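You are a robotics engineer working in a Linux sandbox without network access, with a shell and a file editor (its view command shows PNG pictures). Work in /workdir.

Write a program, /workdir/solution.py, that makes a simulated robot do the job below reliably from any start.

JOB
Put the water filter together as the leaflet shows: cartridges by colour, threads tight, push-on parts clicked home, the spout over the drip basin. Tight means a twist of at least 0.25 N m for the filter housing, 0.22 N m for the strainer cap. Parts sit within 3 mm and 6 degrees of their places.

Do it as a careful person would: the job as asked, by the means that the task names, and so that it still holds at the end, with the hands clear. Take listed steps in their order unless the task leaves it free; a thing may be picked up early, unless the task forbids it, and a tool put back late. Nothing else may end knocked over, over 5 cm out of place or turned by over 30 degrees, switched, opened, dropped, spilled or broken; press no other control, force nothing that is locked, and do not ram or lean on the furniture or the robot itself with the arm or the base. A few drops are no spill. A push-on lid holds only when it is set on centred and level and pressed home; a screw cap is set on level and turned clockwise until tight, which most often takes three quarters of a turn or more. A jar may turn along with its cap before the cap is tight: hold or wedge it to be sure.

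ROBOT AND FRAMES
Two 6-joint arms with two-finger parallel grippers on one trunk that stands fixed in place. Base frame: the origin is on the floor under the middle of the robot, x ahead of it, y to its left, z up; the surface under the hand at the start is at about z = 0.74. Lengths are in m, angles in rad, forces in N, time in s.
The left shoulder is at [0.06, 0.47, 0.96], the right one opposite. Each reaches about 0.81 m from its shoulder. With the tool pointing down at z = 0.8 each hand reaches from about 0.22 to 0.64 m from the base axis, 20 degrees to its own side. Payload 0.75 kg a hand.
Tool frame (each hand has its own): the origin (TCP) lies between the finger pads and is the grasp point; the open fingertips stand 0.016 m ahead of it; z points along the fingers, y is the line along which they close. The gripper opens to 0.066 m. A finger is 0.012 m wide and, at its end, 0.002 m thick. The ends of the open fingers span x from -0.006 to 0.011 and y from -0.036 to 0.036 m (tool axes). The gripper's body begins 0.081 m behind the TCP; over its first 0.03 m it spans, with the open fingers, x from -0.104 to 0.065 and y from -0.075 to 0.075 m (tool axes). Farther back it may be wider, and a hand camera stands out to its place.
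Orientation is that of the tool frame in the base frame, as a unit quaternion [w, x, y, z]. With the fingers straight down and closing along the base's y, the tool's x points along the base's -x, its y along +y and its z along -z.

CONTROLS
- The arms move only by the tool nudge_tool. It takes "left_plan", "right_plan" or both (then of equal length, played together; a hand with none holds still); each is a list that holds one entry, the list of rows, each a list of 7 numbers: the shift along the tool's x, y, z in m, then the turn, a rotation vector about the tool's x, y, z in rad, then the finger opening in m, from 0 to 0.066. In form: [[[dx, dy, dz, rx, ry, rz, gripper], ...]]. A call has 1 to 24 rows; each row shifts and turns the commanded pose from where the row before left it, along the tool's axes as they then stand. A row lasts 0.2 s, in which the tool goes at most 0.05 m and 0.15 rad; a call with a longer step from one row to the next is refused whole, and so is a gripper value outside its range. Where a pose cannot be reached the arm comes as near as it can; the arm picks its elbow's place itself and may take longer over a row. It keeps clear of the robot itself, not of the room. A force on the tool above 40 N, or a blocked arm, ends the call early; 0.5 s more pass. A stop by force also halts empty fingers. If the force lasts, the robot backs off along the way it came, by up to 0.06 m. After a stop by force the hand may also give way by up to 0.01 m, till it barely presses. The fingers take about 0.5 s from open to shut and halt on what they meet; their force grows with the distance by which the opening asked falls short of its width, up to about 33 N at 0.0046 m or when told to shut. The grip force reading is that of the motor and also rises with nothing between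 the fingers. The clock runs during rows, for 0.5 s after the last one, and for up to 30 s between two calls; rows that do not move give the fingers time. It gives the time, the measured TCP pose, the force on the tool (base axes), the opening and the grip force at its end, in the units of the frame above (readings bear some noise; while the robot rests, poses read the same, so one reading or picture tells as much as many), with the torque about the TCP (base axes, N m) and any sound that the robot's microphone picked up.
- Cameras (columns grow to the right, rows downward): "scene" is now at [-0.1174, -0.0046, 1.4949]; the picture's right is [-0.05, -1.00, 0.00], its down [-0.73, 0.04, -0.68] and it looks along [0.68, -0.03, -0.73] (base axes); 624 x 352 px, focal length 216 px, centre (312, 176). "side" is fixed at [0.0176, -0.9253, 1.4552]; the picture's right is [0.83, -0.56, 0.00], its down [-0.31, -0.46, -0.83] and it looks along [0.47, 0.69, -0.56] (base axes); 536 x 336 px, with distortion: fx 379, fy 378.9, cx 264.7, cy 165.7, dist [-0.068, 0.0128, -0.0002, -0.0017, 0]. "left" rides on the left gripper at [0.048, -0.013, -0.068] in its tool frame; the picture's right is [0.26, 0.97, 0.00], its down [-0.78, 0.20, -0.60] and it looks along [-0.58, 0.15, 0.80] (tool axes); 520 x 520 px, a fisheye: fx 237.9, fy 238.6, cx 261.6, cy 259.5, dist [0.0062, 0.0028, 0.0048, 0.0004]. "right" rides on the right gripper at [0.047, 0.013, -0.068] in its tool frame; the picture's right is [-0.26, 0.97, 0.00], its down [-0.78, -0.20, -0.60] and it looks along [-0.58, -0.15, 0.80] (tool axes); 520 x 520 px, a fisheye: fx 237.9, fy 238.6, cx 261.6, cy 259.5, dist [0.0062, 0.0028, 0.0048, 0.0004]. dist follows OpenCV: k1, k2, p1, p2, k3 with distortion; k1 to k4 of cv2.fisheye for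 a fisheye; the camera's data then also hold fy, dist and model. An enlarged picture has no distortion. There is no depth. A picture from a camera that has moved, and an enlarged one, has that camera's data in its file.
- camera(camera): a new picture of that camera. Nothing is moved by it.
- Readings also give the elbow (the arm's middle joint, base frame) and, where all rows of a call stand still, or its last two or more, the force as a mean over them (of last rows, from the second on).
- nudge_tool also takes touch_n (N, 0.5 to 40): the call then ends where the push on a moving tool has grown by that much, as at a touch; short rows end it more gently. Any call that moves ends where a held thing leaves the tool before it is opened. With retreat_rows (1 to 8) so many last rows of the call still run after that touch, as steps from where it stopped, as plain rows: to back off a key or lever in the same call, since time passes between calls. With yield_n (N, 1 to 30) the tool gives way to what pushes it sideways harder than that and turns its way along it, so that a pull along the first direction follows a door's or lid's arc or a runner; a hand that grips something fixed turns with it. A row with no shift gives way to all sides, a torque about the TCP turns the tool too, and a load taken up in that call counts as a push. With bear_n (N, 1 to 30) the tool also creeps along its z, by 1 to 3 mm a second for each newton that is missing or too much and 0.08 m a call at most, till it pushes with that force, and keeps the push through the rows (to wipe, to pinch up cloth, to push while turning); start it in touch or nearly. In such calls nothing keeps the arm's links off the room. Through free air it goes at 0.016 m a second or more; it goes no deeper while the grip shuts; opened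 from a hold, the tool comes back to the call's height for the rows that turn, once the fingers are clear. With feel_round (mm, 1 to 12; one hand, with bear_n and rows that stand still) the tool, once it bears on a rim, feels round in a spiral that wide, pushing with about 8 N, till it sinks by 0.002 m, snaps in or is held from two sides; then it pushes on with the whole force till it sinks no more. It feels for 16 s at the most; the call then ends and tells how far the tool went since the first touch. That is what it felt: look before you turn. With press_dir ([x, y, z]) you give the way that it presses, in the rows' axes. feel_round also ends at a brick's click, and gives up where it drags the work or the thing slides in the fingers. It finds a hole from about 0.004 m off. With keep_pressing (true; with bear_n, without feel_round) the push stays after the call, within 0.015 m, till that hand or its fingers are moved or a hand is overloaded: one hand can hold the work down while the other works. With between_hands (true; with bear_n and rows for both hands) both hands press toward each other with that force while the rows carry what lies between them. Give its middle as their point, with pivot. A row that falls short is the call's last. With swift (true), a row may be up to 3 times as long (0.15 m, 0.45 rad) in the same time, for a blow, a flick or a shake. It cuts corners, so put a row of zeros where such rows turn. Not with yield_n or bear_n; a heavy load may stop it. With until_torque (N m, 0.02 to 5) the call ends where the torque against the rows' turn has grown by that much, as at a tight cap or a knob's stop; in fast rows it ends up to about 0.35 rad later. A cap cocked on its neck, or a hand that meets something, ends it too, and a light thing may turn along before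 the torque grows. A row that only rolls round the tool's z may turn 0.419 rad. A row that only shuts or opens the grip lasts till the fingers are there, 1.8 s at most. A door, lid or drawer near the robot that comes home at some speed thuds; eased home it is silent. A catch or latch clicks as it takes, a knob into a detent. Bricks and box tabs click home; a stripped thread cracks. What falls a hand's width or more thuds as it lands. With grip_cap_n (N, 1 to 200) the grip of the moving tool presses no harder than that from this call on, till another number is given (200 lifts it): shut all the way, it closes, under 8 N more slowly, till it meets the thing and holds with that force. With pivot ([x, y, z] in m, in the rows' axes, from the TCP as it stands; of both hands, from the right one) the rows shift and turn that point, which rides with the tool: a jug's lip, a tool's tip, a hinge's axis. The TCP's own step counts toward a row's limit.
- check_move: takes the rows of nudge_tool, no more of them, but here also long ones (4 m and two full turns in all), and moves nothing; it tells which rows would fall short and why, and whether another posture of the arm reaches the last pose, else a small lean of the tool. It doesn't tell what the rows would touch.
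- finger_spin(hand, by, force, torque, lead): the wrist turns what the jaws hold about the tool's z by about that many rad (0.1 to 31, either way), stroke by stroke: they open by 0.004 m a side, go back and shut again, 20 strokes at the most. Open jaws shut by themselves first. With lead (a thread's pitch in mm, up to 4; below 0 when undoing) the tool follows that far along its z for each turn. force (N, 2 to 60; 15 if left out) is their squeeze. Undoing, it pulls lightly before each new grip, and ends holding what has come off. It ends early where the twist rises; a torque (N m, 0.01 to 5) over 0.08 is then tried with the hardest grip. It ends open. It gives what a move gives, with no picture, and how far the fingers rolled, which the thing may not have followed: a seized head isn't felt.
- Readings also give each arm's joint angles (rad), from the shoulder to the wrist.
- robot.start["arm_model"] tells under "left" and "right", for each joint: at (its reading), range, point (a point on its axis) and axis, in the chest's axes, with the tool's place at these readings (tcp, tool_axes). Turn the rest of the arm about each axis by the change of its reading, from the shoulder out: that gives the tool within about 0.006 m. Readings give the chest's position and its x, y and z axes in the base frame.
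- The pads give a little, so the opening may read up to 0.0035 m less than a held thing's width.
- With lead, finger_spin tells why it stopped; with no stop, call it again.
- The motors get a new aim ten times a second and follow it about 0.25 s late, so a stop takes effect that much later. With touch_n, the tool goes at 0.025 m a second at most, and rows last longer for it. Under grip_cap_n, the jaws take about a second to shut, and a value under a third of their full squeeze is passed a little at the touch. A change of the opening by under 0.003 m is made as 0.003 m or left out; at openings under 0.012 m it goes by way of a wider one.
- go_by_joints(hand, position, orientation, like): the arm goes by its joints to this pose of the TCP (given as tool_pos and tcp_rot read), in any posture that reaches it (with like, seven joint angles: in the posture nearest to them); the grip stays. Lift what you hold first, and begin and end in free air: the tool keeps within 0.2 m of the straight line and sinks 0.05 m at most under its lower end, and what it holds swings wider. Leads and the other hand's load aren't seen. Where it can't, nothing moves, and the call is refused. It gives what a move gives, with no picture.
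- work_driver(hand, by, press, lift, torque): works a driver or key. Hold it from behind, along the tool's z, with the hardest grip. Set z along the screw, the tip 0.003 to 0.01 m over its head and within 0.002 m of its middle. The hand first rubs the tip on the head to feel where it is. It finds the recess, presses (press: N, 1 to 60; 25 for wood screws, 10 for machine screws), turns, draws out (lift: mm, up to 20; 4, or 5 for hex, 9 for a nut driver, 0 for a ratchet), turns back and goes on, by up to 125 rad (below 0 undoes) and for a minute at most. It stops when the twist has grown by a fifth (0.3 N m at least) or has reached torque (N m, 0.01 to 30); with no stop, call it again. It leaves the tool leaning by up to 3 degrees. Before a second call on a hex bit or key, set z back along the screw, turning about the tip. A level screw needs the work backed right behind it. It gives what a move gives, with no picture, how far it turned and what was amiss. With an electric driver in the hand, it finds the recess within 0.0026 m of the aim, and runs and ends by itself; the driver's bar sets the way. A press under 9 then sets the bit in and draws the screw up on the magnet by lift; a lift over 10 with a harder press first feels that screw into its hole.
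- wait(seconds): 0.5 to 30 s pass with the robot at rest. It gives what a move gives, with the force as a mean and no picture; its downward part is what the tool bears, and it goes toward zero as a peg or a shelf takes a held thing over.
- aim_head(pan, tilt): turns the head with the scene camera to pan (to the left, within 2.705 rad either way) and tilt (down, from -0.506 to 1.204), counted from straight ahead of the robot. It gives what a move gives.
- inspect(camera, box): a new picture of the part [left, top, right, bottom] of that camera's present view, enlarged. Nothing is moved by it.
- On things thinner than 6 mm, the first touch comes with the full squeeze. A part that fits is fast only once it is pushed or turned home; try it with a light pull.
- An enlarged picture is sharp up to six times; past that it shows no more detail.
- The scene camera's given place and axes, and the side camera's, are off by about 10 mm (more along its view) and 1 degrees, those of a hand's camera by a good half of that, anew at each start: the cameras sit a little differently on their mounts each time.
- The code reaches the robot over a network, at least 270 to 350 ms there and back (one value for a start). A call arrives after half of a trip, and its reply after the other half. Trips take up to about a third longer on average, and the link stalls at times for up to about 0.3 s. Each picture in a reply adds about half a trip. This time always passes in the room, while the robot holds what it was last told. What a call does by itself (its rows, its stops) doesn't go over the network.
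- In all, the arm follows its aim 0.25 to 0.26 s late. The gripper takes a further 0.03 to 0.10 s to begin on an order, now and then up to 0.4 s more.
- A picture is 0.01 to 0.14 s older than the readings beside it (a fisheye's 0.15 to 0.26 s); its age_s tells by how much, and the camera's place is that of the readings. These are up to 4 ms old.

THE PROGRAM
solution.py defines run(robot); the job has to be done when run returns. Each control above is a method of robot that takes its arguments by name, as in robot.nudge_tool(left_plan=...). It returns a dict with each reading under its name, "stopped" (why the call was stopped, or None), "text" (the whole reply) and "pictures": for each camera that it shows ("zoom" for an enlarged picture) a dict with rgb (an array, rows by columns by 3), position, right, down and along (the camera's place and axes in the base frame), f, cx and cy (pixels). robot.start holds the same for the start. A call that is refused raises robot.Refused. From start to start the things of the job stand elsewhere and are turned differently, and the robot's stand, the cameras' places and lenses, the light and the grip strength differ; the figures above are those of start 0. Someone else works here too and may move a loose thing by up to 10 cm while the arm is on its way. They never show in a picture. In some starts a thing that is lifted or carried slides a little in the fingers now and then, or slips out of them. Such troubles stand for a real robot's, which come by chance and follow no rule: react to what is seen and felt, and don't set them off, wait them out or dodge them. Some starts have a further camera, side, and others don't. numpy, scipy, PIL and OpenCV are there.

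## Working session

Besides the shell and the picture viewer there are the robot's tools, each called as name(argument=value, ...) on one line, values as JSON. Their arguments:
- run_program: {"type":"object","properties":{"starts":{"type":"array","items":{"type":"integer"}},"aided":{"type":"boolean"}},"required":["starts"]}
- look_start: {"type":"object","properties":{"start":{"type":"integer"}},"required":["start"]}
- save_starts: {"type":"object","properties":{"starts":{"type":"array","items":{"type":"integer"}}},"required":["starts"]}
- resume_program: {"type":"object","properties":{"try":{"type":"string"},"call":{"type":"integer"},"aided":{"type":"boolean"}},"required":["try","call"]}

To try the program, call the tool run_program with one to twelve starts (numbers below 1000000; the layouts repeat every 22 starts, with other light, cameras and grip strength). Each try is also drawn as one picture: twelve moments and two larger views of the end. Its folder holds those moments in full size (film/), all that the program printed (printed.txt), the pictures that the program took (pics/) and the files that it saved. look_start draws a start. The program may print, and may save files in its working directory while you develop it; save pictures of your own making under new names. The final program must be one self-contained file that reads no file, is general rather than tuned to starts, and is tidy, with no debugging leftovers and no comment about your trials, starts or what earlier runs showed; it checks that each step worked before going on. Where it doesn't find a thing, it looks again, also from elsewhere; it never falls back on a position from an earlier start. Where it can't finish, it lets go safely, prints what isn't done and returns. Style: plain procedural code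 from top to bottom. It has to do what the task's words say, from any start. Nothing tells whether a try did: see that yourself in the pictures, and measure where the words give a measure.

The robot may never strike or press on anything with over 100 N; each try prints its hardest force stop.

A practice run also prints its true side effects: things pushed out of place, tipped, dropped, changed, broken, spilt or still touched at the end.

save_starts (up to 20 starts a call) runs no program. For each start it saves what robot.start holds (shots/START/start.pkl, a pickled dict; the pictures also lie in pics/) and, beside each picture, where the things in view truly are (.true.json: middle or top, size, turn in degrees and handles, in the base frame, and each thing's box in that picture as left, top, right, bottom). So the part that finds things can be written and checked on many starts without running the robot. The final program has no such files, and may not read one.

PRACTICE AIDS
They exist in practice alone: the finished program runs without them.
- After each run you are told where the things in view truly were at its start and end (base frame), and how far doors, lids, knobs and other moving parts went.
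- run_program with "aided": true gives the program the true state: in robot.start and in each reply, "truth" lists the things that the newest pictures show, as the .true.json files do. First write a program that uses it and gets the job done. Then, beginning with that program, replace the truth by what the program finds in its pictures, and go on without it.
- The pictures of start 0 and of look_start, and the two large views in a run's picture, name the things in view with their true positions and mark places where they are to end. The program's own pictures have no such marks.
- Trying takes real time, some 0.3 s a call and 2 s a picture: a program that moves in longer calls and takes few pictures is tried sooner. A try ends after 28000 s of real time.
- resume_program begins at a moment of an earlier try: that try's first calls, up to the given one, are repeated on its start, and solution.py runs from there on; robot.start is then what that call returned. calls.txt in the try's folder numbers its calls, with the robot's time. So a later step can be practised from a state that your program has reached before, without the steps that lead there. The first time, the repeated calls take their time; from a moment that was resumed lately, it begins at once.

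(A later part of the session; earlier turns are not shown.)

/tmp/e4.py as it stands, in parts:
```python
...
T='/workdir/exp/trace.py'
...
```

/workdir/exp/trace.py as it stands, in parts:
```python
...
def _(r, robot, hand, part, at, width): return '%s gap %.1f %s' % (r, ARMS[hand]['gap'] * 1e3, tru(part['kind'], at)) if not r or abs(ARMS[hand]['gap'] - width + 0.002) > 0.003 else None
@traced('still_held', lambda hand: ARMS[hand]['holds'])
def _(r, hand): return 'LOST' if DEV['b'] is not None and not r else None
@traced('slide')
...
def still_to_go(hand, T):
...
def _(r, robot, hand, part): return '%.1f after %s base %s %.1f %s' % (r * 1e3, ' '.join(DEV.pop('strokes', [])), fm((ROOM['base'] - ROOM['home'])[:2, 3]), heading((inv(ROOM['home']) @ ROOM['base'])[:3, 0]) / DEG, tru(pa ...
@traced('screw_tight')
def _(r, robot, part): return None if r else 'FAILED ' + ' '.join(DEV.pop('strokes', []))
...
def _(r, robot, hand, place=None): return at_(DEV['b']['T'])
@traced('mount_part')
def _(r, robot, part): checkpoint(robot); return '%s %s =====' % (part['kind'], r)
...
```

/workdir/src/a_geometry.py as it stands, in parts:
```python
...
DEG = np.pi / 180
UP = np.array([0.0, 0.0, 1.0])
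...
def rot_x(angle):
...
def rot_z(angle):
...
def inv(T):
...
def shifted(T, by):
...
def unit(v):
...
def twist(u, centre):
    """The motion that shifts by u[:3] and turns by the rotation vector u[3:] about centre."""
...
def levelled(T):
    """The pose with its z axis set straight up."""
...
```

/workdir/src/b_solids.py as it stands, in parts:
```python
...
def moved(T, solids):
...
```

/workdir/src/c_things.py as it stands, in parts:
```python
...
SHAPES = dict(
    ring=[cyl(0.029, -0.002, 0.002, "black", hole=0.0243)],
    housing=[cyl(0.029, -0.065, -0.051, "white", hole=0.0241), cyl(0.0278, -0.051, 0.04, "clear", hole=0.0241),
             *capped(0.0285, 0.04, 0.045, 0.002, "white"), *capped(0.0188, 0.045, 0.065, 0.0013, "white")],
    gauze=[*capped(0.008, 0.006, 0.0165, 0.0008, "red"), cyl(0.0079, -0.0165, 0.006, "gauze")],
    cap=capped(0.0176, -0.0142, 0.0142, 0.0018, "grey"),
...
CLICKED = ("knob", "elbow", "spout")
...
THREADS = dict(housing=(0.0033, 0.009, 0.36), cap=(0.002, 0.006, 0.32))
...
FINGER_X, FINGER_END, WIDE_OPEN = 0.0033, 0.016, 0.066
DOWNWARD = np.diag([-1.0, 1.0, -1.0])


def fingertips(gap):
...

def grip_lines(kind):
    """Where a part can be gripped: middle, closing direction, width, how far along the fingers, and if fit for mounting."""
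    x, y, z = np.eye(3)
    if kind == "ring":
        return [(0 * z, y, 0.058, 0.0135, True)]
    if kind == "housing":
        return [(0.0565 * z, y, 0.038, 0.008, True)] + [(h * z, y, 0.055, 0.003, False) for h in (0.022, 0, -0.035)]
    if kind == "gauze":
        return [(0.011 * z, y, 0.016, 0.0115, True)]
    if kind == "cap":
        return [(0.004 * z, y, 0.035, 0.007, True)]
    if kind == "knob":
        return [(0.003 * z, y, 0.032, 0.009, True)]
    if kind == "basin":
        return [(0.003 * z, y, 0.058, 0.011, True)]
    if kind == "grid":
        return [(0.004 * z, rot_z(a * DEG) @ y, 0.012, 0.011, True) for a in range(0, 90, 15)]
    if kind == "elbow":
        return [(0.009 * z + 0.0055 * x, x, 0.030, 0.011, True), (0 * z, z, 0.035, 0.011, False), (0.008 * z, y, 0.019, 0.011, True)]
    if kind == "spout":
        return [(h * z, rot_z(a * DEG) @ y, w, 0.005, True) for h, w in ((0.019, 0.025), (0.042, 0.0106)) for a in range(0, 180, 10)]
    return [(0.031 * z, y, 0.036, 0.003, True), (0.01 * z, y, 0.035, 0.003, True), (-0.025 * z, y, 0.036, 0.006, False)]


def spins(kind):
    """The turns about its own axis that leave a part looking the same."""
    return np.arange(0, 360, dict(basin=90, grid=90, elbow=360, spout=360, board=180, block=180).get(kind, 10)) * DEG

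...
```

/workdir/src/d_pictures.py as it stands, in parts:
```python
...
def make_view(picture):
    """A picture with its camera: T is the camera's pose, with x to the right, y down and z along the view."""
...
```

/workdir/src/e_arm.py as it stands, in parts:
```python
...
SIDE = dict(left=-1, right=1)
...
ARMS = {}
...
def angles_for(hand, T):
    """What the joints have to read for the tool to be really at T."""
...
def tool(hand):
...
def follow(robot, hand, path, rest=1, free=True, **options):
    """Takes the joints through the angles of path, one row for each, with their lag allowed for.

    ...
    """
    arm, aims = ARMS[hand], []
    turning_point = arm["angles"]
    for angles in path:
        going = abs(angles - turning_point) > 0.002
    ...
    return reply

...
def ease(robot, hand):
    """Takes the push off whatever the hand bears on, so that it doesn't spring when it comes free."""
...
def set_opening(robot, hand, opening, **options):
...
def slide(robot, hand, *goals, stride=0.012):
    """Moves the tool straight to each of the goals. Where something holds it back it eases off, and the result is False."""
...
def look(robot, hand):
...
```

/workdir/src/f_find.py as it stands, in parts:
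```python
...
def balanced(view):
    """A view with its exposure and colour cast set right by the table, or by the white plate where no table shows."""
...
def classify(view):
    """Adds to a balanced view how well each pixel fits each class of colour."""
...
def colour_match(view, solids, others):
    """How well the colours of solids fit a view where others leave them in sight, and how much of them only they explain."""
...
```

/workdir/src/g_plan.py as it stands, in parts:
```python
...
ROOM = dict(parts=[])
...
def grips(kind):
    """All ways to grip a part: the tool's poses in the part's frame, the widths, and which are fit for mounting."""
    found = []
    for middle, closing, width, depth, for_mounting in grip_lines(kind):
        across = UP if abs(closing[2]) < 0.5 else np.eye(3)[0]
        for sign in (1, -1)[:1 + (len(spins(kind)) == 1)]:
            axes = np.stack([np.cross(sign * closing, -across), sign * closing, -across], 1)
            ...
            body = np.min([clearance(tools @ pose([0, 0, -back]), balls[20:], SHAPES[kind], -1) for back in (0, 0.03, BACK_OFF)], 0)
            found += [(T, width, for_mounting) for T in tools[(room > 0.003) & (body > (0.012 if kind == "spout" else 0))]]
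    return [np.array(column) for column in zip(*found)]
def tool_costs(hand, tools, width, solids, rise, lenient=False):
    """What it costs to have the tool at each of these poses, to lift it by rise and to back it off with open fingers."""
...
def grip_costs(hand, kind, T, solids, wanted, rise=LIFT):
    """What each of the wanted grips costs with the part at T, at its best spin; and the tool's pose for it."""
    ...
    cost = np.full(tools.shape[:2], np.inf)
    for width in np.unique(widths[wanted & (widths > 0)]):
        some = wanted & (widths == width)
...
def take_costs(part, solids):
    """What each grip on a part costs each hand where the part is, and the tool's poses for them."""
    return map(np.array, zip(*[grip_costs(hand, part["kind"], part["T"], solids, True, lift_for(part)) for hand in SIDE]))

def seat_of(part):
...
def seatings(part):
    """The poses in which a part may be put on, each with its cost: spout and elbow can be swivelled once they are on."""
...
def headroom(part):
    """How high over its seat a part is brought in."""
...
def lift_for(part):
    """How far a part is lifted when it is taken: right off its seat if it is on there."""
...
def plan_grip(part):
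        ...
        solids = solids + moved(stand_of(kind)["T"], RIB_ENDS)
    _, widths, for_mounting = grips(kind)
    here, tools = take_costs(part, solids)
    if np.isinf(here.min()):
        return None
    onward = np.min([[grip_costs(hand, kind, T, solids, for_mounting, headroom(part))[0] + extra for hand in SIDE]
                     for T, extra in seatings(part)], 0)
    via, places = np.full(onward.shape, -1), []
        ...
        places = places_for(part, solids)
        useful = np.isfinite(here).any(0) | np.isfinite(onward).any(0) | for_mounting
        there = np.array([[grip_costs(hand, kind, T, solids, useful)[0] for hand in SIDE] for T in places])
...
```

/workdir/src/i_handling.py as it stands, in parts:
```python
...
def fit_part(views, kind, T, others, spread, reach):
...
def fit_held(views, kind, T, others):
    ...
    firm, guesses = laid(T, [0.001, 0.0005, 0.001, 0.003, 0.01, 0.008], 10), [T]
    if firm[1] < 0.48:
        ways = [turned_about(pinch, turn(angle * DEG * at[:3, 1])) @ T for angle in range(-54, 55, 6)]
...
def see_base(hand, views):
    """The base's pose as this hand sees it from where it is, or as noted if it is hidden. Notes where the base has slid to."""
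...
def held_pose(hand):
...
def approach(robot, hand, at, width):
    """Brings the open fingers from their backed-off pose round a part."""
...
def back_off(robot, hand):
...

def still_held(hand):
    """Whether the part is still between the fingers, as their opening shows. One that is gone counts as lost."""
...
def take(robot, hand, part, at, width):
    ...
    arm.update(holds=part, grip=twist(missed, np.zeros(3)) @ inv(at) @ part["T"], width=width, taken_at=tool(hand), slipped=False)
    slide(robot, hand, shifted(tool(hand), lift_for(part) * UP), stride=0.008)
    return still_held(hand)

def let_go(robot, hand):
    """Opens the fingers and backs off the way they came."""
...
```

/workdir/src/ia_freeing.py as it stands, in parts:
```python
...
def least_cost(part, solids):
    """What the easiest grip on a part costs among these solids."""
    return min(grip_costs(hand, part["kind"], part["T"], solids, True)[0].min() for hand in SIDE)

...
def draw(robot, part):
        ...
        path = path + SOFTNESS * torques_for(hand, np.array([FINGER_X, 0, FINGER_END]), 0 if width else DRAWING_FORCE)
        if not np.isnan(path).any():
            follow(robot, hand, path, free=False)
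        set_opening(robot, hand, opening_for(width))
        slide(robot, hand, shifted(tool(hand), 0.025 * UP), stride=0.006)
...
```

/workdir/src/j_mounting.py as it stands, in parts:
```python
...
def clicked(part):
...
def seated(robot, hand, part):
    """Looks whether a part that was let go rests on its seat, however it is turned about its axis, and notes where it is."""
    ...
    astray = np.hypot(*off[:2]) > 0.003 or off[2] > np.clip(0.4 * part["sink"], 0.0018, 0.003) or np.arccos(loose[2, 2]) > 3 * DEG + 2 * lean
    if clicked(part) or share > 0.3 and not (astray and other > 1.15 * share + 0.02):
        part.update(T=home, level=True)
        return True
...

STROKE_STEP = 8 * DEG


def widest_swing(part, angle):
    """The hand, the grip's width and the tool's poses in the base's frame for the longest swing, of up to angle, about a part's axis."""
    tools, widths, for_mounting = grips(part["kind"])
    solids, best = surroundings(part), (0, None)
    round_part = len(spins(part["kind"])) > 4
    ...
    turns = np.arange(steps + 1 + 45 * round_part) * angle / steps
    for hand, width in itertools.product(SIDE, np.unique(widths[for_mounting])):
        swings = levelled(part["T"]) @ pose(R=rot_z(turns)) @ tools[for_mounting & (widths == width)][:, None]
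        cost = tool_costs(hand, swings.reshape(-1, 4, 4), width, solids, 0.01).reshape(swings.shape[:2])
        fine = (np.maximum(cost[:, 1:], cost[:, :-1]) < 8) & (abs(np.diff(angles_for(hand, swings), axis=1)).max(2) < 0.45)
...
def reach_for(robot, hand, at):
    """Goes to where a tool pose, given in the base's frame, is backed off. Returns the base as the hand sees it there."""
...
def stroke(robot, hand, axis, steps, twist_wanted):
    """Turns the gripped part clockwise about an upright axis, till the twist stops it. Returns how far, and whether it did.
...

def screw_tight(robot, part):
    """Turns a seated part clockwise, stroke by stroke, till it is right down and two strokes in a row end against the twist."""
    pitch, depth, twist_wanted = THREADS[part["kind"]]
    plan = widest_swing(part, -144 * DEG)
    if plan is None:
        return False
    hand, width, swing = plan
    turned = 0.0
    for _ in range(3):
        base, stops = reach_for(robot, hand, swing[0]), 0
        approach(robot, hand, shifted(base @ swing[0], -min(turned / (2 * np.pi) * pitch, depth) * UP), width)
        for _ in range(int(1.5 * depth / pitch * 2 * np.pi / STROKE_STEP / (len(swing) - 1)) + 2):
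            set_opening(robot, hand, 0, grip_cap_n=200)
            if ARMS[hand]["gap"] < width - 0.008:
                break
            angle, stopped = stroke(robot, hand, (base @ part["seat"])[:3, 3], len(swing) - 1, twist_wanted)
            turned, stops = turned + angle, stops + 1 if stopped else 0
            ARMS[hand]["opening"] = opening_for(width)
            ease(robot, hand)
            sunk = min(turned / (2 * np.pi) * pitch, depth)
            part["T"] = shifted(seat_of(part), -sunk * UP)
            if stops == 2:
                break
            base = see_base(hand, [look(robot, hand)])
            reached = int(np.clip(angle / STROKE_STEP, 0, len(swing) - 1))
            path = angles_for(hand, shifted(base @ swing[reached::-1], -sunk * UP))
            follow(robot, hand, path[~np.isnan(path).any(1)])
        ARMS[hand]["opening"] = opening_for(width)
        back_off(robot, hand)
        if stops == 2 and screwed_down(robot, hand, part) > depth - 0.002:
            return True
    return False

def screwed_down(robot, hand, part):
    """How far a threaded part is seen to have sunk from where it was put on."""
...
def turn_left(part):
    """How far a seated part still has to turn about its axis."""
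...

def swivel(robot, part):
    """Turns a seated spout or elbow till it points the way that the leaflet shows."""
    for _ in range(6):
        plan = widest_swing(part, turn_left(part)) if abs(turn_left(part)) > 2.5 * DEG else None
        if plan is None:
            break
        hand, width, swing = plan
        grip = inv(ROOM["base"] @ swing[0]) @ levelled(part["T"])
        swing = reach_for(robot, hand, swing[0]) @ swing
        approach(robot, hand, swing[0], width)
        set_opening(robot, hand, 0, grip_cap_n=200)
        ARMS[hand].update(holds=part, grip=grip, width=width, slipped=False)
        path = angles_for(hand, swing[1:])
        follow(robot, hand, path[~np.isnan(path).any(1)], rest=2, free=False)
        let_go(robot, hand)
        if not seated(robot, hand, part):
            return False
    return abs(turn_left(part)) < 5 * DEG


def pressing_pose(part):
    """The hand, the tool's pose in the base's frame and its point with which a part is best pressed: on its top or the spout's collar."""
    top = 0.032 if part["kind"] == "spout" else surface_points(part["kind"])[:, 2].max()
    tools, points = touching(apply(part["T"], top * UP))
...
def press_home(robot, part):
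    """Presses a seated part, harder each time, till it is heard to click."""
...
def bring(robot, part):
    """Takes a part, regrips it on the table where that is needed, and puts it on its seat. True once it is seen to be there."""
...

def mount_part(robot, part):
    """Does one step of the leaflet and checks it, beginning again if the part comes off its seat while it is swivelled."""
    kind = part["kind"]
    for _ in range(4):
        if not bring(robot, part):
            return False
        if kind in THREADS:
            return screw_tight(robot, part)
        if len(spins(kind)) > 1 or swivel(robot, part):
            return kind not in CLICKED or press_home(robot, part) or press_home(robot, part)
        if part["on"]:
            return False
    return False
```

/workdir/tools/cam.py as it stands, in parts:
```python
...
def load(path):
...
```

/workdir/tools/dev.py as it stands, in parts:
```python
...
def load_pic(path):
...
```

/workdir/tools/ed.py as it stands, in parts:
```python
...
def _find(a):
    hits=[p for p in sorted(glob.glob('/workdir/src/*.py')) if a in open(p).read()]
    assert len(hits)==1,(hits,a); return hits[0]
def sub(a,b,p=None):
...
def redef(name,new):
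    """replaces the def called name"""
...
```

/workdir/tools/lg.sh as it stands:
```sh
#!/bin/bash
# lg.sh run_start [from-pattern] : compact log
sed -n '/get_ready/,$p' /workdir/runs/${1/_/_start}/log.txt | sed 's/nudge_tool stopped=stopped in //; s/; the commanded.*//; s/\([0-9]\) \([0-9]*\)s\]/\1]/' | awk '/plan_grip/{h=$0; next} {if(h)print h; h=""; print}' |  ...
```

```bash
cd /workdir; sed -i 's/    if firm\[1\] < 0.48:/    if firm[1] < 0.6:/' src/i_handling.py; (python3 tools/griptest.py gauze,elbow,grid,spout,cap,knob,basin | grep "BAD\|old share" | cut -c1-60) > /tmp/g1.txt 2>&1 & (python3 tools/griptest.py housing,membrane,sediment,carbon,ring | grep "BAD\|old share"| cut -c1-70) > /tmp/g2.txt 2>&1; wait; cat /tmp/g1.txt /tmp/g2.txt
cat > tools/seattest.py <<'EOF'
exec(open('/workdir/tools/dev.py').read())
import collections
S=pickle.load(open('/workdir/view/seated.pkl','rb'))
def views_of(s): return [dict(make_view(load_pic(pic_of(s['run'],v['tag'].split('_')[0]))),**v) for v in s['views']]
good=collections.defaultdict(list)
for i,s in enumerate(S):
    t=s['truth']; kind=s['kind']; views=views_of(s); T=s['T']
    ok=t is not None and t['tilt']<6 and np.hypot(*(np.array(t['centre'])-T[:3,3])[:2])<0.016 and (kind=='spout' or abs(t['centre'][2]-T[2,3])<0.0035)
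    lean=0.03 if kind not in('ring','housing','cap','basin','grid') else 0.003
    home,share=fit_part(views,kind,T,s['others'],[0.0007,0.0007,0.001,lean,lean,0.1],12)
    loose,other=fit_part(views,kind,T,s['others'],[0.004,0.004,0.004,0.12,0.12,0.1],32)
    m=colour_match(classify(balanced(views[0])),moved(home,SHAPES[kind]),s['others'])
    if ok: good[kind].append((share,other,*m))
    else: print(i,s['run'],s['n'],kind,t and (np.round((np.array(t['centre'])-T[:3,3])*1e3),t['tilt']),'old %.2f share %.2f other %.2f colour %.2f %.2f'%(s['fits'][0][0],share,other,*m))
for k,v in good.items(): v=np.array(v); print(k,len(v),'min',v.min(0).round(2),'median',np.median(v,0).round(2))
EOF
python3 tools/seattest.py
```

```text
302 024_92 805 elbow true 16 prior 1 got 0 0.56/291 0.60/289
330 024_94 611 gauze true 40 prior 1 got 24 0.46/41 0.46/41 
333 024_94 637 gauze true 34 prior 1 got 21 0.41/40 0.42/39 
451 024_102 687 gauze true 45 prior 0 got 18 0.46/33 0.47/34
459 024_102 836 spout true 96 prior 93 got 105 0.51/139 0.62
gauze 11 old share 0.46 new 0.68 (min 0.60) count x0.99 tilt
cap 5 old share 0.66 new 0.66 (min 0.58) count x1.00 tilt er
knob 5 old share 0.64 new 0.64 (min 0.50) count x1.00 tilt e
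elbow 13 old share 0.54 new 0.56 (min 0.44) count x1.83 tilt
basin 4 old share 0.60 new 0.60 (min 0.58) count x1.00 tilt 
grid 3 old share 0.63 new 0.63 (min 0.51) count x1.00 tilt e
spout 2 old share 0.40 new 0.40 (min 0.29) count x1.00 tilt 
160 024_88 517 housing true 61 prior 89 got 92 0.31/67 0.39/69 0.10/21
ring 12 old share 0.54 new 0.54 (min 0.09) count x1.00 tilt err 0.4
sediment 12 old share 0.72 new 0.71 (min 0.63) count x1.01 tilt err 0.
carbon 12 old share 0.62 new 0.62 (min 0.50) count x1.00 tilt err 0.6
membrane 12 old share 0.64 new 0.63 (min 0.22) count x1.00 tilt err 0.
housing 34 old share 0.48 new 0.50 (min 0.08) count x1.63 tilt err 0.7
37 023_77 328 membrane (array([ 91., -87., -75.]), 90) old 0.08 share 0.08 other 0.12 colour 0.45 0.01
82 024_92 849 elbow (array([18., -4., -9.]), 96) old 0.36 share 0.28 other 0.25 colour 0.79 0.03
83 024_92 860 elbow (array([22., -9., -9.]), 96) old 0.45 share 0.26 other 0.27 colour 0.68 0.02
102 024_102 101 ring (array([ 4.,  4., 10.]), 21) old 0.34 share 0.34 other 0.77 colour 0.55 0.45
103 024_102 123 ring (array([ 4.,  1., 10.]), 21) old 0.55 share 0.55 other 0.83 colour 0.79 0.53
113 024_102 733 gauze (array([ 26., -13.,  -8.]), 90) old 0.34 share 0.35 other 0.39 colour 0.30 0.00
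138 024_104 1120 spout (array([-11., -50.,  79.]), 4) old 0.52 share 0.52 other 0.52 colour 0.85 0.49
139 024_104 1131 spout (array([-14., -49.,  79.]), 4) old 0.48 share 0.48 other 0.47 colour 0.84 0.48
ring 36 min [0.73 0.74 0.62 0.38] median [0.83 0.84 0.85 0.51]
sediment 12 min [0.71 0.71 0.93 0.68] median [0.75 0.75 0.94 0.83]
carbon 12 min [0.51 0.51 0.78 0.57] median [0.58 0.58 0.83 0.63]
membrane 11 min [0.71 0.71 0.91 0.48] median [0.74 0.73 0.94 0.82]
housing 29 min [0.4  0.44 0.7  0.27] median [0.5  0.52 0.81 0.45]
gauze 4 min [0.58 0.62 0.67 0.48] median [0.65 0.69 0.72 0.54]
cap 5 min [0.61 0.61 0.93 0.61] median [0.71 0.72 0.94 0.64]
knob 5 min [0.72 0.73 0.87 0.68] median [0.78 0.78 0.89 0.78]
elbow 13 min [0.56 0.57 0.91 0.21] median [0.63 0.62 0.94 0.37]
basin 3 min [0.51 0.52 0.8  0.54] median [0.63 0.61 0.81 0.55]
grid 2 min [0.85 0.85 0.85 0.16] median [0.87 0.87 0.86 0.18]
```

```bash
cd /workdir; cat > /tmp/e3.py <<'EOF'
exec(open('/workdir/tools/ed.py').read())
import re
redef('grip_lines','''
def grip_lines(kind):
    """Where a part can be gripped: middle, closing direction, width, how far along the fingers, and what that grip is good for."""
    x, y, z = np.eye(3)
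    if kind == "ring":
        return [(0 * z, y, 0.058, 0.0135, MOUNTING)]
    if kind == "housing":
        return ([(0.0565 * z, y, 0.038, 0.008, MOUNTING), (0.0595 * z, y, 0.038, 0.011, TURNING)]
                + [(h * z, y, 0.055, 0.003, MOVING) for h in (0.022, 0, -0.035)])
    if kind == "gauze":
        return [(0.011 * z, y, 0.016, 0.0115, MOUNTING)]
    if kind == "cap":
        return [(0.004 * z, y, 0.035, 0.007, MOUNTING), (0.004 * z, y, 0.035, 0.007, TURNING)]
    if kind == "knob":
        return [(0.003 * z, y, 0.032, 0.009, MOUNTING)]
    if kind == "basin":
        return [(0.003 * z, y, 0.058, 0.011, MOUNTING)]
    if kind == "grid":
        return [(0.004 * z, rot_z(a * DEG) @ y, 0.012, 0.011, MOUNTING) for a in range(0, 90, 15)]
    if kind == "elbow":
        return [(0.008 * z, y, 0.019, 0.011, MOUNTING), (0.009 * z + 0.0055 * x, x, 0.030, 0.011, MOVING), (0 * z, z, 0.035, 0.011, MOVING),
                (0.009 * z + 0.0055 * x, x, 0.030, 0.009, TURNING)] + [(0.009 * z, rot_z(a * DEG) @ y, 0.019, 0.009, TURNING) for a in (-20, 0, 20)]
    if kind == "spout":
        return ([(h * z, rot_z(a * DEG) @ y, w, 0.005, MOUNTING) for h, w in ((0.019, 0.025), (0.042, 0.0106)) for a in range(0, 180, 10)]
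                + [(0.05 * x + 0.156 * z, rot_x(a * DEG) @ y, 0.0106, 0.004, TURNING) for a in range(-30, 31, 15)])
    return [(0.031 * z, y, 0.036, 0.003, MOUNTING), (0.01 * z, y, 0.035, 0.003, MOUNTING), (-0.025 * z, y, 0.036, 0.006, MOVING)]
''')
sub('''DOWNWARD = np.diag([-1.0, 1.0, -1.0])
''','''DOWNWARD = np.diag([-1.0, 1.0, -1.0])
MOVING, MOUNTING, TURNING = range(3)
''')
sub('''    """All ways to grip a part: the tool's poses in the part's frame, the widths, and which are fit for mounting."""''',
    '''    """All ways to grip a part: the tool's poses in the part's frame, the widths, and what each is good for."""''')
sub('''    for middle, closing, width, depth, for_mounting in grip_lines(kind):
        across = UP if abs(closing[2]) < 0.5 else np.eye(3)[0]
''','''    for middle, closing, width, depth, use in grip_lines(kind):
        across = unit(UP - closing[2] * closing) if closing[2] < 0.9 else np.eye(3)[0]
''')
sub("found += [(T, width, for_mounting) for T in","found += [(T, width, use) for T in")
sub("""    return map(np.array, zip(*[grip_costs(hand, part["kind"], part["T"], solids, True, lift_for(part)) for hand in SIDE]))""",
    """    wanted = grips(part["kind"])[2] != TURNING
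    return map(np.array, zip(*[grip_costs(hand, part["kind"], part["T"], solids, wanted, lift_for(part)) for hand in SIDE]))""")
sub("""    for width in np.unique(widths[wanted & (widths > 0)]):""","""    for width in np.unique(widths[wanted]):""")
sub("""    return min(grip_costs(hand, part["kind"], part["T"], solids, True)[0].min() for hand in SIDE)""",
    """    return next(take_costs(part, solids)).min()""")
sub("""    _, widths, for_mounting = grips(kind)
    here, tools""","""    in_part, widths, uses = grips(kind)
    slanting = (kind != "spout") * (np.maximum(np.arccos(np.clip(-in_part[:, 2, 2], -1, 1)) - 45 * DEG, 0) / (6 * DEG)) ** 2
    here, tools""")
sub("""grip_costs(hand, kind, T, solids, for_mounting, headroom(part))[0] + extra for hand in SIDE]
                     for T, extra in seatings(part)], 0)""","""grip_costs(hand, kind, T, solids, uses == MOUNTING, headroom(part))[0] + extra for hand in SIDE]
                     for T, extra in seatings(part)], 0) + slanting""")
sub("np.isfinite(onward).any(0) | for_mounting","(uses == MOUNTING)")

# still_held opens at once
for p in glob.glob('/workdir/src/*.py'):
    s=open(p).read(); open(p,'w').write(s.replace('still_held(hand)','still_held(robot, hand)'))
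redef('still_held','''
def still_held(robot, hand):
    """Whether the part is still between the fingers, as their opening shows. If it is gone they open, and it counts as lost."""
    arm = ARMS[hand]
    if arm["holds"] is not None and (arm["slipped"] or arm["gap"] < 0.36 * arm["width"]):
        arm["holds"].update(T=None, last=held_pose(hand), level=False, on=False)
        arm["holds"] = None
        set_opening(robot, hand, WIDE_OPEN, grip_cap_n=200)
    return arm["holds"] is not None
''')
sub("""    slide(robot, hand, shifted(tool(hand), lift_for(part) * UP), stride=0.008)
    return still_held(robot, hand)""","""    if not still_held(robot, hand):
        back_off(robot, hand)
        return False
    slide(robot, hand, shifted(tool(hand), lift_for(part) * UP), stride=0.008)
    return still_held(robot, hand)""")

# follow leaves out what can't be reached
sub("""    arm, aims = ARMS[hand], []
    turning_point = arm["angles"]
""","""    arm, aims = ARMS[hand], []
    path, turning_point = [angles for angles in path if not np.isnan(angles).any()] or [arm["angles"]], arm["angles"]
""")
sub("""        if not np.isnan(path).any():
            follow(robot, hand, path, free=False)
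""","""        follow(robot, hand, path, free=False)
""")

# lower: beside the seat
sub("""    return still_to_go(hand, T)[2] if still_held(robot, hand) else np.inf
""","""    if not still_held(robot, hand):
        return np.inf
    to_go = still_to_go(hand, T)
    return to_go[2] if np.hypot(*to_go[:2]) < 0.006 else rim
""")
sub("""    if clicked(part) or share > 0.3 and not (astray and other > 1.15 * share + 0.02):
""","""    shown = share > 0.33 and colour_match(classify(balanced(views[0])), moved(home, SHAPES[kind]), others)[1] > 0.08
    if clicked(part) or shown and not (astray and other > 1.15 * share + 0.02):
""")

sub("""    tools, widths, for_mounting = grips(part["kind"])
""","""    tools, widths, uses = grips(part["kind"])
""")
sub("np.unique(widths[for_mounting])","np.unique(widths[uses == TURNING])")
sub("tools[for_mounting & (widths == width)][:, None]","tools[(uses == TURNING) & (widths == width)][:, None]")
sub("cost = tool_costs(hand, swings.reshape(-1, 4, 4), width, solids, 0.01)","cost = tool_costs(hand, swings.reshape(-1, 4, 4), WIDE_OPEN if round_part else width, solids, 0.01)")
redef('screw_tight','''
def screw_tight(robot, part):
    """Turns a seated part clockwise, stroke by stroke, till it is right down and two strokes in a row end against the twist."""
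    pitch, depth, twist_wanted = THREADS[part["kind"]]
    plan = widest_swing(part, -144 * DEG)
    if plan is None:
        return False
    hand, width, swing = plan
    arm, sunk = ARMS[hand], 0.0
    for _ in range(4):
        base, stops = reach_for(robot, hand, swing[0]), 0
        approach(robot, hand, shifted(base @ swing[0], -min(sunk, 0.7 * depth) * UP), WIDE_OPEN)
        for _ in range(int(1.5 * depth / pitch * 2 * np.pi / STROKE_STEP / (len(swing) - 1)) + 2):
            set_opening(robot, hand, 0, grip_cap_n=200)
            if abs(arm["gap"] - width) > 0.008:
                break
            angle, stopped = stroke(robot, hand, (base @ part["seat"])[:3, 3], len(swing) - 1, twist_wanted)
            sunk, stops = min(sunk + angle / (2 * np.pi) * pitch, depth), stops + 1 if stopped else 0
            part["T"], arm["opening"] = shifted(seat_of(part), -sunk * UP), WIDE_OPEN
            ease(robot, hand)
            if stops == 2:
                break
            base = see_base(hand, [look(robot, hand)])
            reached = int(np.clip(angle / STROKE_STEP, 0, len(swing) - 1))
            follow(robot, hand, angles_for(hand, shifted(base @ swing[reached::-1], -min(sunk, 0.7 * depth) * UP)))
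        set_opening(robot, hand, WIDE_OPEN)
        back_off(robot, hand)
        sunk = screwed_down(robot, hand, part)
        if stops == 2 and sunk > 0.6 * depth:
            return True
    return False
''')
redef('swivel','''
def swivel(robot, part):
    """Turns a seated spout or elbow till it points the way that the leaflet shows."""
    for attempt in range(7):
        plan = widest_swing(part, turn_left(part)) if abs(turn_left(part)) > (3 + 0.3 * attempt) * DEG else None
        if plan is None:
            break
        hand, width, swing = plan
        grip = inv(ROOM["base"] @ swing[0]) @ levelled(part["T"])
        swing = reach_for(robot, hand, swing[0]) @ swing
        approach(robot, hand, swing[0], width)
        set_opening(robot, hand, 0, grip_cap_n=SWIVEL_SQUEEZE)
        ARMS[hand].update(holds=part, grip=grip, width=width, slipped=False)
        if still_held(robot, hand):
            follow(robot, hand, angles_for(hand, swing[1:]), rest=2, free=False)
        if not still_held(robot, hand):
            back_off(robot, hand)
            return False
        let_go(robot, hand)
        if not seated(robot, hand, part):
            return False
    return abs(turn_left(part)) < 5 * DEG
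''')
sub("STROKE_STEP = 8 * DEG\n","STROKE_STEP, SWIVEL_SQUEEZE = 8 * DEG, 12\n")
redef('mount_part','''
def mount_part(robot, part):
    """Does one step of the leaflet and checks it. Where a part doesn't swivel or click, it is looked at and the step done again."""
    kind = part["kind"]
    for _ in range(5):
        if not bring(robot, part):
            return False
        if kind in THREADS:
            return screw_tight(robot, part)
        if (len(spins(kind)) > 1 or swivel(robot, part)) and (kind not in CLICKED or press_home(robot, part)):
            return True
    return False
''')
EOF
python3 /tmp/e3.py; sed -i "s/@traced('still_held', lambda hand: ARMS\[hand\]\['holds'\])/@traced('still_held', lambda robot, hand: ARMS[hand]['holds'])/; s/^def _(r, hand): return 'LOST'/def _(r, robot, hand): return 'LOST'/" exp/trace.py; grep -n "for_mounting" src/*.py; cat tools/plantest.py
```

```text
exec(open('/workdir/tools/dev.py').read()); exec(open('/workdir/tools/truthparts.py').read())
sys.path.insert(0,'tools'); from truthtab import things
import time
for h in SIDE: ARMS[h]=dict(faults=FAULT_USUAL,holds=None)
bases=pickle.load(open('/workdir/view/bases.pkl','rb'))
d=lambda hand,T:'%d/%d'%(np.arccos(-T[2,2])/DEG,wrap(heading(T[:3,2])-heading(T[:3,3]-shoulder(hand)))/DEG)+('' if T[2,0]<0.01 else '^')
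def survey(robot): pass
def take(robot,hand,part,at,width):
    print('   shift',part['kind'],np.round(part['T'][:2,3],2),hand,d(hand,at),end=''); ARMS[hand]['part']=part; return True
def put_down(robot,hand,place):
    print(' to',np.round(place[:3,3],2)); ARMS[hand]['part']['T']=place
def draw(robot,part):
    t0=time.time(); p=plan_drawing(part,surroundings(part)); print('   draw',part['kind'],np.round(part['T'][:2,3],2),'NONE' if p is None else (p[0],d(p[0],p[1]),p[2],np.round(p[3][:2],3)),'%.0fs'%(time.time()-t0))
    if p is not None: part['T']=shifted(part['T'],p[3]*(1 if p[2] else 0.5))
    return p is not None
for s in map(int,sys.argv[2:]):
    ROOM['base']=pose([*bases[s][:2,3],PLATE_TOP],bases[s][:3,:3]); truth_room(things(s)); print('--- layout',s,np.round(ROOM['base'][:2,3],2),len(ROOM['parts']),flush=True)
    for i,job in enumerate(ORDER):
        if not loose_parts(job[0]): print('missing',job[0]); continue
        t0=time.time()
        if i in (3,6): clear_the_way(None,ORDER[i:])
        part=easiest_part(None,job); line=job[0].ljust(9)+'%.2f,%.2f'%tuple(part['T'][:2,3]); worst=0
        for k in range(9):
            plan=plan_grip(part)
            if plan is None:
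                if k<8 and free_up(None,part): continue
                line+=' NO PLAN'; worst=99; break
            hand,T,w,place,_=plan; c1=tool_costs(hand,T[None],w,surroundings(part),LIFT)[0]
            ARMS[hand].update(holds=part,grip=inv(T)@part['T'],width=w); rise=headroom(part) if place is None else LIFT
            goal=best_pose(hand,seatings(part) if place is None else [(place,0)],rise); T2=goal@inv(ARMS[hand]['grip']); c2=tool_costs(hand,T2[None],w,surroundings(),rise)[0]; ARMS[hand]['holds']=None
            line+=' | %s w%d %s (%.1f) > %s (%.1f)'%(hand[0],w*1e3,d(hand,T),c1,d(hand,T2),c2)+('' if place is None else ' @%.2f,%.2f'%tuple(place[:2,3])); worst=max(worst,c1,c2)
            part['T']=goal
            if place is None: break
        if worst==99: part['T']=seat_of(part)
        while len(spins(job[0]))==1 and abs(turn_left(part))>0.04:
            p=widest_swing(part,turn_left(part)); line+=' swivel %d:'%(turn_left(part)/DEG)+('NONE' if p is None else '%d %s'%(len(p[2])-1,d(p[0],ROOM['base']@p[2][0])))
            if p is None: worst=99; break
            part['T']=ROOM['base']@p[2][-1]@inv(ROOM['base']@p[2][0])@part['T']
        part['T']=seat_of(part); part['on']=True
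        if job[0] in THREADS:
            p=widest_swing(part,-144*DEG); line+=' swing '+('NONE' if p is None else '%s %d %s'%(p[0][0],8*(len(p[2])-1),d(p[0],ROOM['base']@p[2][0]))); worst=max(worst,99*(p is None or len(p[2])<6))
        if job[0] in CLICKED:
            p=pressing_pose(part); line+=' press '+('NONE' if p is None else p[0][0]+' '+d(p[0],ROOM['base']@p[1])); worst=max(worst,99*(p is None))
        if worst>float(sys.argv[1]): print(line,' %.0fs'%(time.time()-t0),flush=True)
```

```bash
cd /workdir; sed -i "s/        if worst>float(sys.argv\[1\]): print/        if worst>float(sys.argv[1]) or job[0] in os.environ.get('SHOW',''): print/" tools/plantest.py; (SHOW=elbow,spout,housing timeout 550 python3 tools/plantest.py 12 0 2 4 6 > /tmp/p1.txt 2>&1 &  SHOW=elbow,spout timeout 550 python3 tools/plantest.py 12 3 10 14 16 > /tmp/p2.txt 2>&1; wait); cat /tmp/p1.txt /tmp/p2.txt | cut -c1-230
```

```text
--- layout 0 [ 0.56 -0.02] 19
housing  0.38,0.10 | l w38 45/105 (2.0) > 44/-18^ (4.6) swing r 88 45/43  9s
housing  0.67,0.23 | l w55 17/-8 (0.3) > 14/103 (0.6) @0.33,0.09 | l w38 45/-88^ (3.1) > 45/15 (1.2) swing l 120 45/60  10s
   draw housing [0.8  0.44] ('left', '45/12', 0, array([-0.04,  0.  ])) 1s
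   draw housing [0.78 0.44] ('left', '37/-2', 0, array([-0.04,  0.  ])) 2s
housing  0.80,0.44 | l w55 30/0 (4.5) > 12/-81 (0.3) @0.27,0.06 | r w38 45/34^ (4.3) > 45/20 (1.3) swing r 128 37/64  8s
elbow    0.56,0.22 | l w30 28/94^ (4.1) > 67/-63 (8.1) @0.36,-0.00 | l w19 29/27 (0.6) > 29/-50 (0.6) press l 7/-10  4s
spout    0.67,-0.36 | r w25 54/39^ (5.1) > 52/-41^ (7.2) swivel -29:4 7/0 press r 37/62  1s
--- layout 2 [ 0.55 -0.08] 19
housing  0.30,0.17 | r w38 46/47 (5.0) > 52/52^ (4.1) swing r 128 37/65  31s
housing  0.75,0.40 | l w38 48/23^ (5.8) > 45/-6 (1.1) swing l 88 45/44  6s
housing  0.73,0.28 | l w55 31/-21 (0.8) > 31/-42 (1.0) @0.27,-0.00 | r w38 45/37^ (4.4) > 45/28 (1.4) swing r 144 14/72  6s
   draw elbow [0.72 0.18] ('left', '45/-13', 0.048, array([-0.038,  0.014])) 0s
   draw elbow [0.68 0.2 ] ('left', '29/1', 0.048, array([-0.038,  0.014])) 1s
   draw elbow [0.64 0.21] ('left', '22/1', 0.048, array([-0.038,  0.014])) 1s
   draw elbow [0.61 0.22] ('left', '14/1', 0.048, array([-0.02 ,  0.035])) 2s
   draw elbow [0.59 0.26] ('left', '7/0', 0.048, array([-0.007,  0.039])) 2s
   draw elbow [0.58 0.3 ] ('left', '0/18', 0.048, array([0.007, 0.039])) 2s
   draw elbow [0.59 0.34] ('left', '0/14', 0.048, array([0.007, 0.039])) 2s
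   draw elbow [0.59 0.38] ('left', '0/10', 0.048, array([0.007, 0.039])) 3s
elbow    0.72,0.18 NO PLAN press l 14/3  37s
spout    0.70,-0.36 | r w25 54/40^ (5.0) > 52/28^ (6.3) swivel -90:12 0/-17 press r 37/68  1s
--- layout 4 [0.54 0.03] 19
housing  0.29,0.10 | l w55 0/124 (0.0) > 0/8 (0.1) @0.30,0.15 | l w38 45/-91^ (3.0) > 45/18 (1.2) swing l 112 45/56  30s
housing  0.37,0.01 | r w55 0/7 (0.0) > 0/121 (0.0) @0.33,-0.00 | l w38 45/-43^ (4.1) > 45/22 (1.4) swing l 144 37/75  24s
housing  0.72,0.36 | l w55 24/-12 (1.6) > 14/-31 (0.1) @0.33,-0.00 | r w38 45/43^ (4.1) > 45/15 (1.2) swing r 112 45/54  7s
   draw elbow [0.59 0.22] ('left', '14/-33', 0.048, array([-0.031,  0.026])) 2s
   draw elbow [0.56 0.24] ('left', '0/25', 0.048, array([-0.04,  0.  ])) 3s
   draw elbow [0.52 0.24] ('left', '0/27', 0.048, array([-0.038,  0.014])) 3s
   draw elbow [0.48 0.26] ('left', '0/27', 0.048, array([-0.04,  0.  ])) 3s
   draw elbow [0.44 0.26] ('left', '0/30', 0.048, array([-0.031, -0.026])) 3s
   draw elbow [0.41 0.23] ('left', '0/35', 0.048, array([-0.038, -0.014])) 3s
   draw elbow [0.37 0.22] ('left', '0/39', 0.048, array([-0.031,  0.026])) 3s
elbow    0.59,0.22 | l w30 28/-179^ (3.0) > 67/-60 (8.3) @0.30,0.06 | l w19 22/29 (0.7) > 22/-42 (1.2) press l 7/-3  47s
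spout    0.78,-0.29 | r w10 53/-16^ (5.7) > 52/-36^ (6.9) swivel -59:8 14/36 press r 37/58  1s
--- layout 6 [0.55 0.04] 19
housing  0.42,0.31 | l w38 37/119^ (2.3) > 52/-28 (2.1) swing l 112 45/57  18s
housing  0.53,0.51 | l w38 45/68^ (3.3) > 45/-24 (1.3) swing l 136 29/67  5s
housing  0.79,0.45 | l w38 52/-29^ (7.8) > 52/26 (2.8) swing r 112 45/55  4s
   draw elbow [0.64 0.3 ] ('left', '14/0', 0.048, array([-0.038,  0.014])) 2s
   draw elbow [0.61 0.32] ('left', '7/0', 0.048, array([-0.04,  0.  ])) 2s
   draw elbow [0.57 0.32] ('left', '0/16', 0.048, array([-0.04,  0.  ])) 3s
   draw elbow [0.53 0.32] ('left', '0/17', 0.048, array([-0.038,  0.014])) 3s
   draw elbow [0.49 0.33] ('left', '0/17', 0.048, array([-0.038,  0.014])) 3s
   draw elbow [0.45 0.34] ('left', '0/17', 0.048, array([ 0.038, -0.014])) 3s
   draw elbow [0.49 0.33] ('left', '0/17', 0.048, array([-0.038,  0.014])) 3s
   draw elbow [0.45 0.34] ('left', '0/17', 0.048, array([ 0.038, -0.014])) 3s
elbow    0.64,0.30 NO PLAN press l 7/-5  54s
spout    0.68,-0.24 | r w10 45/-18 (2.2) > 45/-33 (2.9) swivel -90:12 14/60 press r 37/57  1s
--- layout 3 [0.57 0.04] 19
elbow    0.69,0.41 | l w30 43/39 (2.7) > 52/-54^ (4.4) @0.30,-0.06 | l w19 22/35 (0.5) > 22/-52 (1.2) press l 7/-7  4s
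spout    0.68,-0.29 | r w25 54/44^ (4.9) > 52/-42^ (7.0) swivel -29:4 14/-2 press r 37/57  1s
--- layout 10 [ 0.55 -0.06] 19
elbow    0.38,0.20 | l w30 36/-158^ (2.9) > 59/-54 (4.0) @0.30,-0.06 | l w19 22/35 (0.5) > 22/-39 (1.1) press l 14/2  4s
   draw basin [ 0.72 -0.56] ('right', '29/23', 0, array([-0.038, -0.014])) 2s
spout    0.67,-0.40 | r w10 45/-16 (4.0) > 45/-20 (4.6) swivel -90:12 7/74 press r 37/66  1s
--- layout 14 [0.54 0.1 ] 19
   draw knob [ 0.75 -0.26] NONE 0s
   shift spout [ 0.67 -0.23] right 45/-17 to [ 0.24 -0.    0.75]
elbow    0.30,0.06 | l w30 43/-28^ (5.7) > 52/-61 (3.1) @0.33,0.03 | l w19 22/28 (0.2) > 22/-59 (1.3) press l 7/-18  4s
spout    0.24,-0.00 | r w10 40/71^ (4.2) > 52/-41 (2.7) swivel -90:12 22/52 press r 37/52  1s
--- layout 16 [ 0.57 -0.08] 19
elbow    0.54,0.27 | l w30 43/87^ (4.0) > 52/-62 (2.8) @0.36,-0.00 | l w19 29/27 (0.6) > 29/-43 (0.5) press l 14/1  4s
spout    0.75,-0.34 | r w10 53/21^ (5.5) > 52/-32^ (7.3) swivel -59:8 7/41 press r 37/68  1s
```

```bash
cd /workdir; tools/lg.sh 024_90 150 | sed -n '/mount_part knob/,$p' | head -50
```

```text
[903] mount_part knob True =====
[903] plan_grip elbow (707 178 758) left w30 45/25 via None c8.3
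[909] locate False (707 178 758) -> (713 181 752)t96
[909] take False gap 65.9 true 719 178 750 t96 y98
[909] plan_grip elbow (713 181 752)t96 NONE
[921] locate True (693 190 750)t96 -> (680 193 750)t96
[921] draw elbow left 45/-21 w48 (-38 14) (713 181 752)t96 true 719 178 750 t96 y98 -> (680 193 750)t96 true 683 190 750 t96 y92
[921] plan_grip elbow (680 193 750)t96 left w30 38/27 via (360 -0 751)t96 c24.4
[941] put_down (360 -1 751)t96
[941] plan_grip elbow (360 -1 751)t96 left w30 21/104 via None c14.2
[956] see_grip (1.6 0.2 1.4)(-2.1 1.6 -3.1)
[961] lower 76/-47 c6 15.7 of 15 (3.2 2.1 30.0)(1.0 1.9 21.3)(1.4 1.6 15.7) true 475 41 808 t2 y1
[967] lower 76/-47 c4 15.6 of 15 (4.2 3.3 29.9)(2.2 2.6 21.7)(2.0 2.4 15.6) true 476 42 808 t2 y1
[973] lower 76/-47 c4 15.5 of 15 (2.5 4.5 29.1)(1.2 3.6 22.1)(1.4 3.3 15.5) true 477 42 808 t1 y2
[979] lower 76/-47 c4 15.3 of 15 (3.9 3.9 29.5)(2.0 3.4 21.2)(2.2 3.0 15.3) true 477 41 808 t1 y2
[985] lower 76/-47 c4 15.5 of 15 (4.1 5.5 30.3)(3.0 2.7 22.5)(3.0 2.5 15.5) true 476 40 808 t1 y2
[991] lower 76/-46 c4 15.3 of 15 (4.0 1.0 29.4)(1.5 0.2 21.4)(1.2 -0.7 15.3) true 474 40 808 t1 y1
[1000] lower 76/-47 c7 14.5 of 15 (3.9 1.6 29.1)(2.6 1.3 23.7)(0.9 0.8 14.5) true 473 42 807 t2 y1
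[1009] lower 76/-47 c7 15.2 of 15 (3.0 0.8 28.0)(0.3 -0.3 20.9)(0.5 -1.1 15.2) true 474 39 808 t2 y1
[1018] lower 76/-47 c7 14.6 of 15 (2.2 2.4 28.5)(0.5 2.3 21.2)(0.2 1.8 14.6) true 474 43 807 t1 y1
[1027] lower 76/-47 c7 16.0 of 15 (3.5 2.1 30.0)(1.1 1.7 21.2)(1.3 1.5 16.0) true 476 41 808 t2 y1
[1036] lower 76/-47 c7 15.6 of 15 (3.5 1.9 29.4)(1.7 1.8 22.3)(1.5 1.3 15.6) true 475 42 808 t2 y0
[1042] lower 76/-47 c4 15.3 of 15 (2.2 5.6 29.3)(1.1 4.7 22.0)(1.5 4.1 15.3) true 477 42 808 t1 y1
[1048] lower 76/-47 c4 15.6 of 15 (4.5 1.9 29.8)(2.2 1.1 21.7)(1.9 0.3 15.6) true 474 39 808 t1 y1
[1057] lower 76/-47 c7 14.4 of 15 (3.4 3.0 29.9)(1.4 2.7 21.6)(1.0 1.6 14.4) true 473 43 807 t1 y1
[1066] lower 76/-47 c7 15.8 of 15 (3.0 3.3 28.5)(1.7 0.4 22.3)(1.7 -0.2 15.8) true 476 38 808 t1 y0
[1075] lower 76/-47 c7 15.4 of 15 (2.9 2.8 29.3)(1.5 2.8 22.5)(1.2 2.3 15.4) true 474 41 808 t2 y0
[1084] lower 76/-48 c7 15.6 of 15 (3.5 2.6 29.1)(1.5 2.4 21.8)(1.5 2.6 15.6) true 477 43 808 t1 y0
[1093] lower 76/-47 c7 14.4 of 15 (3.5 3.0 29.6)(1.9 0.8 22.6)(0.9 0.5 14.4) true 472 42 807 t1 y0
[1102] lower 77/-47 c7 15.3 of 15 (3.2 3.2 29.4)(1.8 2.9 22.4)(1.4 2.4 15.3) true 478 41 808 t1 y0
[1111] lower 76/-48 c7 15.7 of 15 (3.0 2.7 30.1)(1.2 2.5 22.2)(0.9 2.1 15.7) true 475 44 808 t1 y0
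[1120] lower 76/-47 c7 16.0 of 15 (2.6 1.9 29.1)(1.1 0.7 21.3)(1.4 -0.2 16.0) true 475 38 808 t1 y0
[1133] put_down (355 2 751)t96
[1133] plan_grip elbow (355 2 751)t96 left w30 36/-79 via None c11.6 6s
[1148] see_grip (-0.0 0.3 1.6)(-2.4 -1.2 -2.8)
[1156] lower 59/-47 c9 15.8 of 15 (2.4 2.8 29.7)(1.2 0.2 21.8)(2.6 -0.2 15.8) true 475 39 808 t0 y2
[1162] lower 59/-47 c4 15.9 of 15 (2.9 2.8 30.1)(1.7 0.8 23.3)(4.1 0.2 15.9) true 475 38 808 t0 y2
[1168] lower 59/-47 c4 16.0 of 15 (0.6 4.6 30.6)(-0.1 -0.8 22.4)(2.8 -1.6 16.0) true 475 37 808 t0 y2
[1174] lower 59/-47 c4 16.2 of 15 (2.9 3.6 28.9)(1.4 1.0 22.2)(3.4 0.1 16.2) true 476 38 808 t0 y2
[1180] lower 59/-47 c4 16.4 of 15 (2.0 4.9 30.9)(1.6 0.1 22.7)(3.4 -0.8 16.4) true 475 37 808 t0 y2
[1186] lower 59/-47 c4 16.1 of 15 (2.1 2.0 30.5)(0.7 -0.2 22.6)(2.7 -1.3 16.1) true 475 39 808 t0 y2
[1192] lower 59/-47 c4 15.5 of 15 (3.3 4.2 29.3)(1.8 -0.4 21.8)(2.2 -1.5 15.5) true 473 40 807 t2 y2
[1201] lower 59/-47 c7 14.4 of 15 (-0.1 2.6 28.3)(-2.0 -0.5 19.3)(-1.2 -0.9 14.4) true 473 40 807 t2 y2
[1210] lower 60/-47 c7 13.8 of 15 (1.4 1.6 29.2)(-0.1 0.3 21.8)(0.1 -0.3 13.8) true 472 41 806 t2 y2
[1216] lower 60/-47 c4 16.2 of 15 (0.5 3.1 31.2)(-0.8 3.4 21.8)(1.2 3.0 16.2) true 477 42 808 t2 y3
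[1225] lower 60/-47 c7 15.5 of 15 (1.9 3.7 29.8)(1.0 0.2 22.7)(1.5 -0.3 15.5) true 474 40 808 t2 y2
[1234] lower 61/-47 c7 15.4 of 15 (1.5 2.8 29.2)(0.4 0.2 22.6)(0.4 -0.4 15.4) true 473 39 808 t2 y2
[1240] lower 61/-47 c4 15.3 of 15 (3.0 2.3 29.3)(1.5 0.2 22.6)(1.0 -0.6 15.3) true 473 40 807 t2 y2
[1250] lower 62/-48 c7 1.2 of 15 (1.6 2.8 29.4)(0.7 0.4 22.4)(1.0 -0.4 1.2) 
[1255] seated True (-0.1 0.0 0.6) t0.1 turn -95 true 472 42 793 t0 y5 bias (1.4 -0.7 1.4)
```

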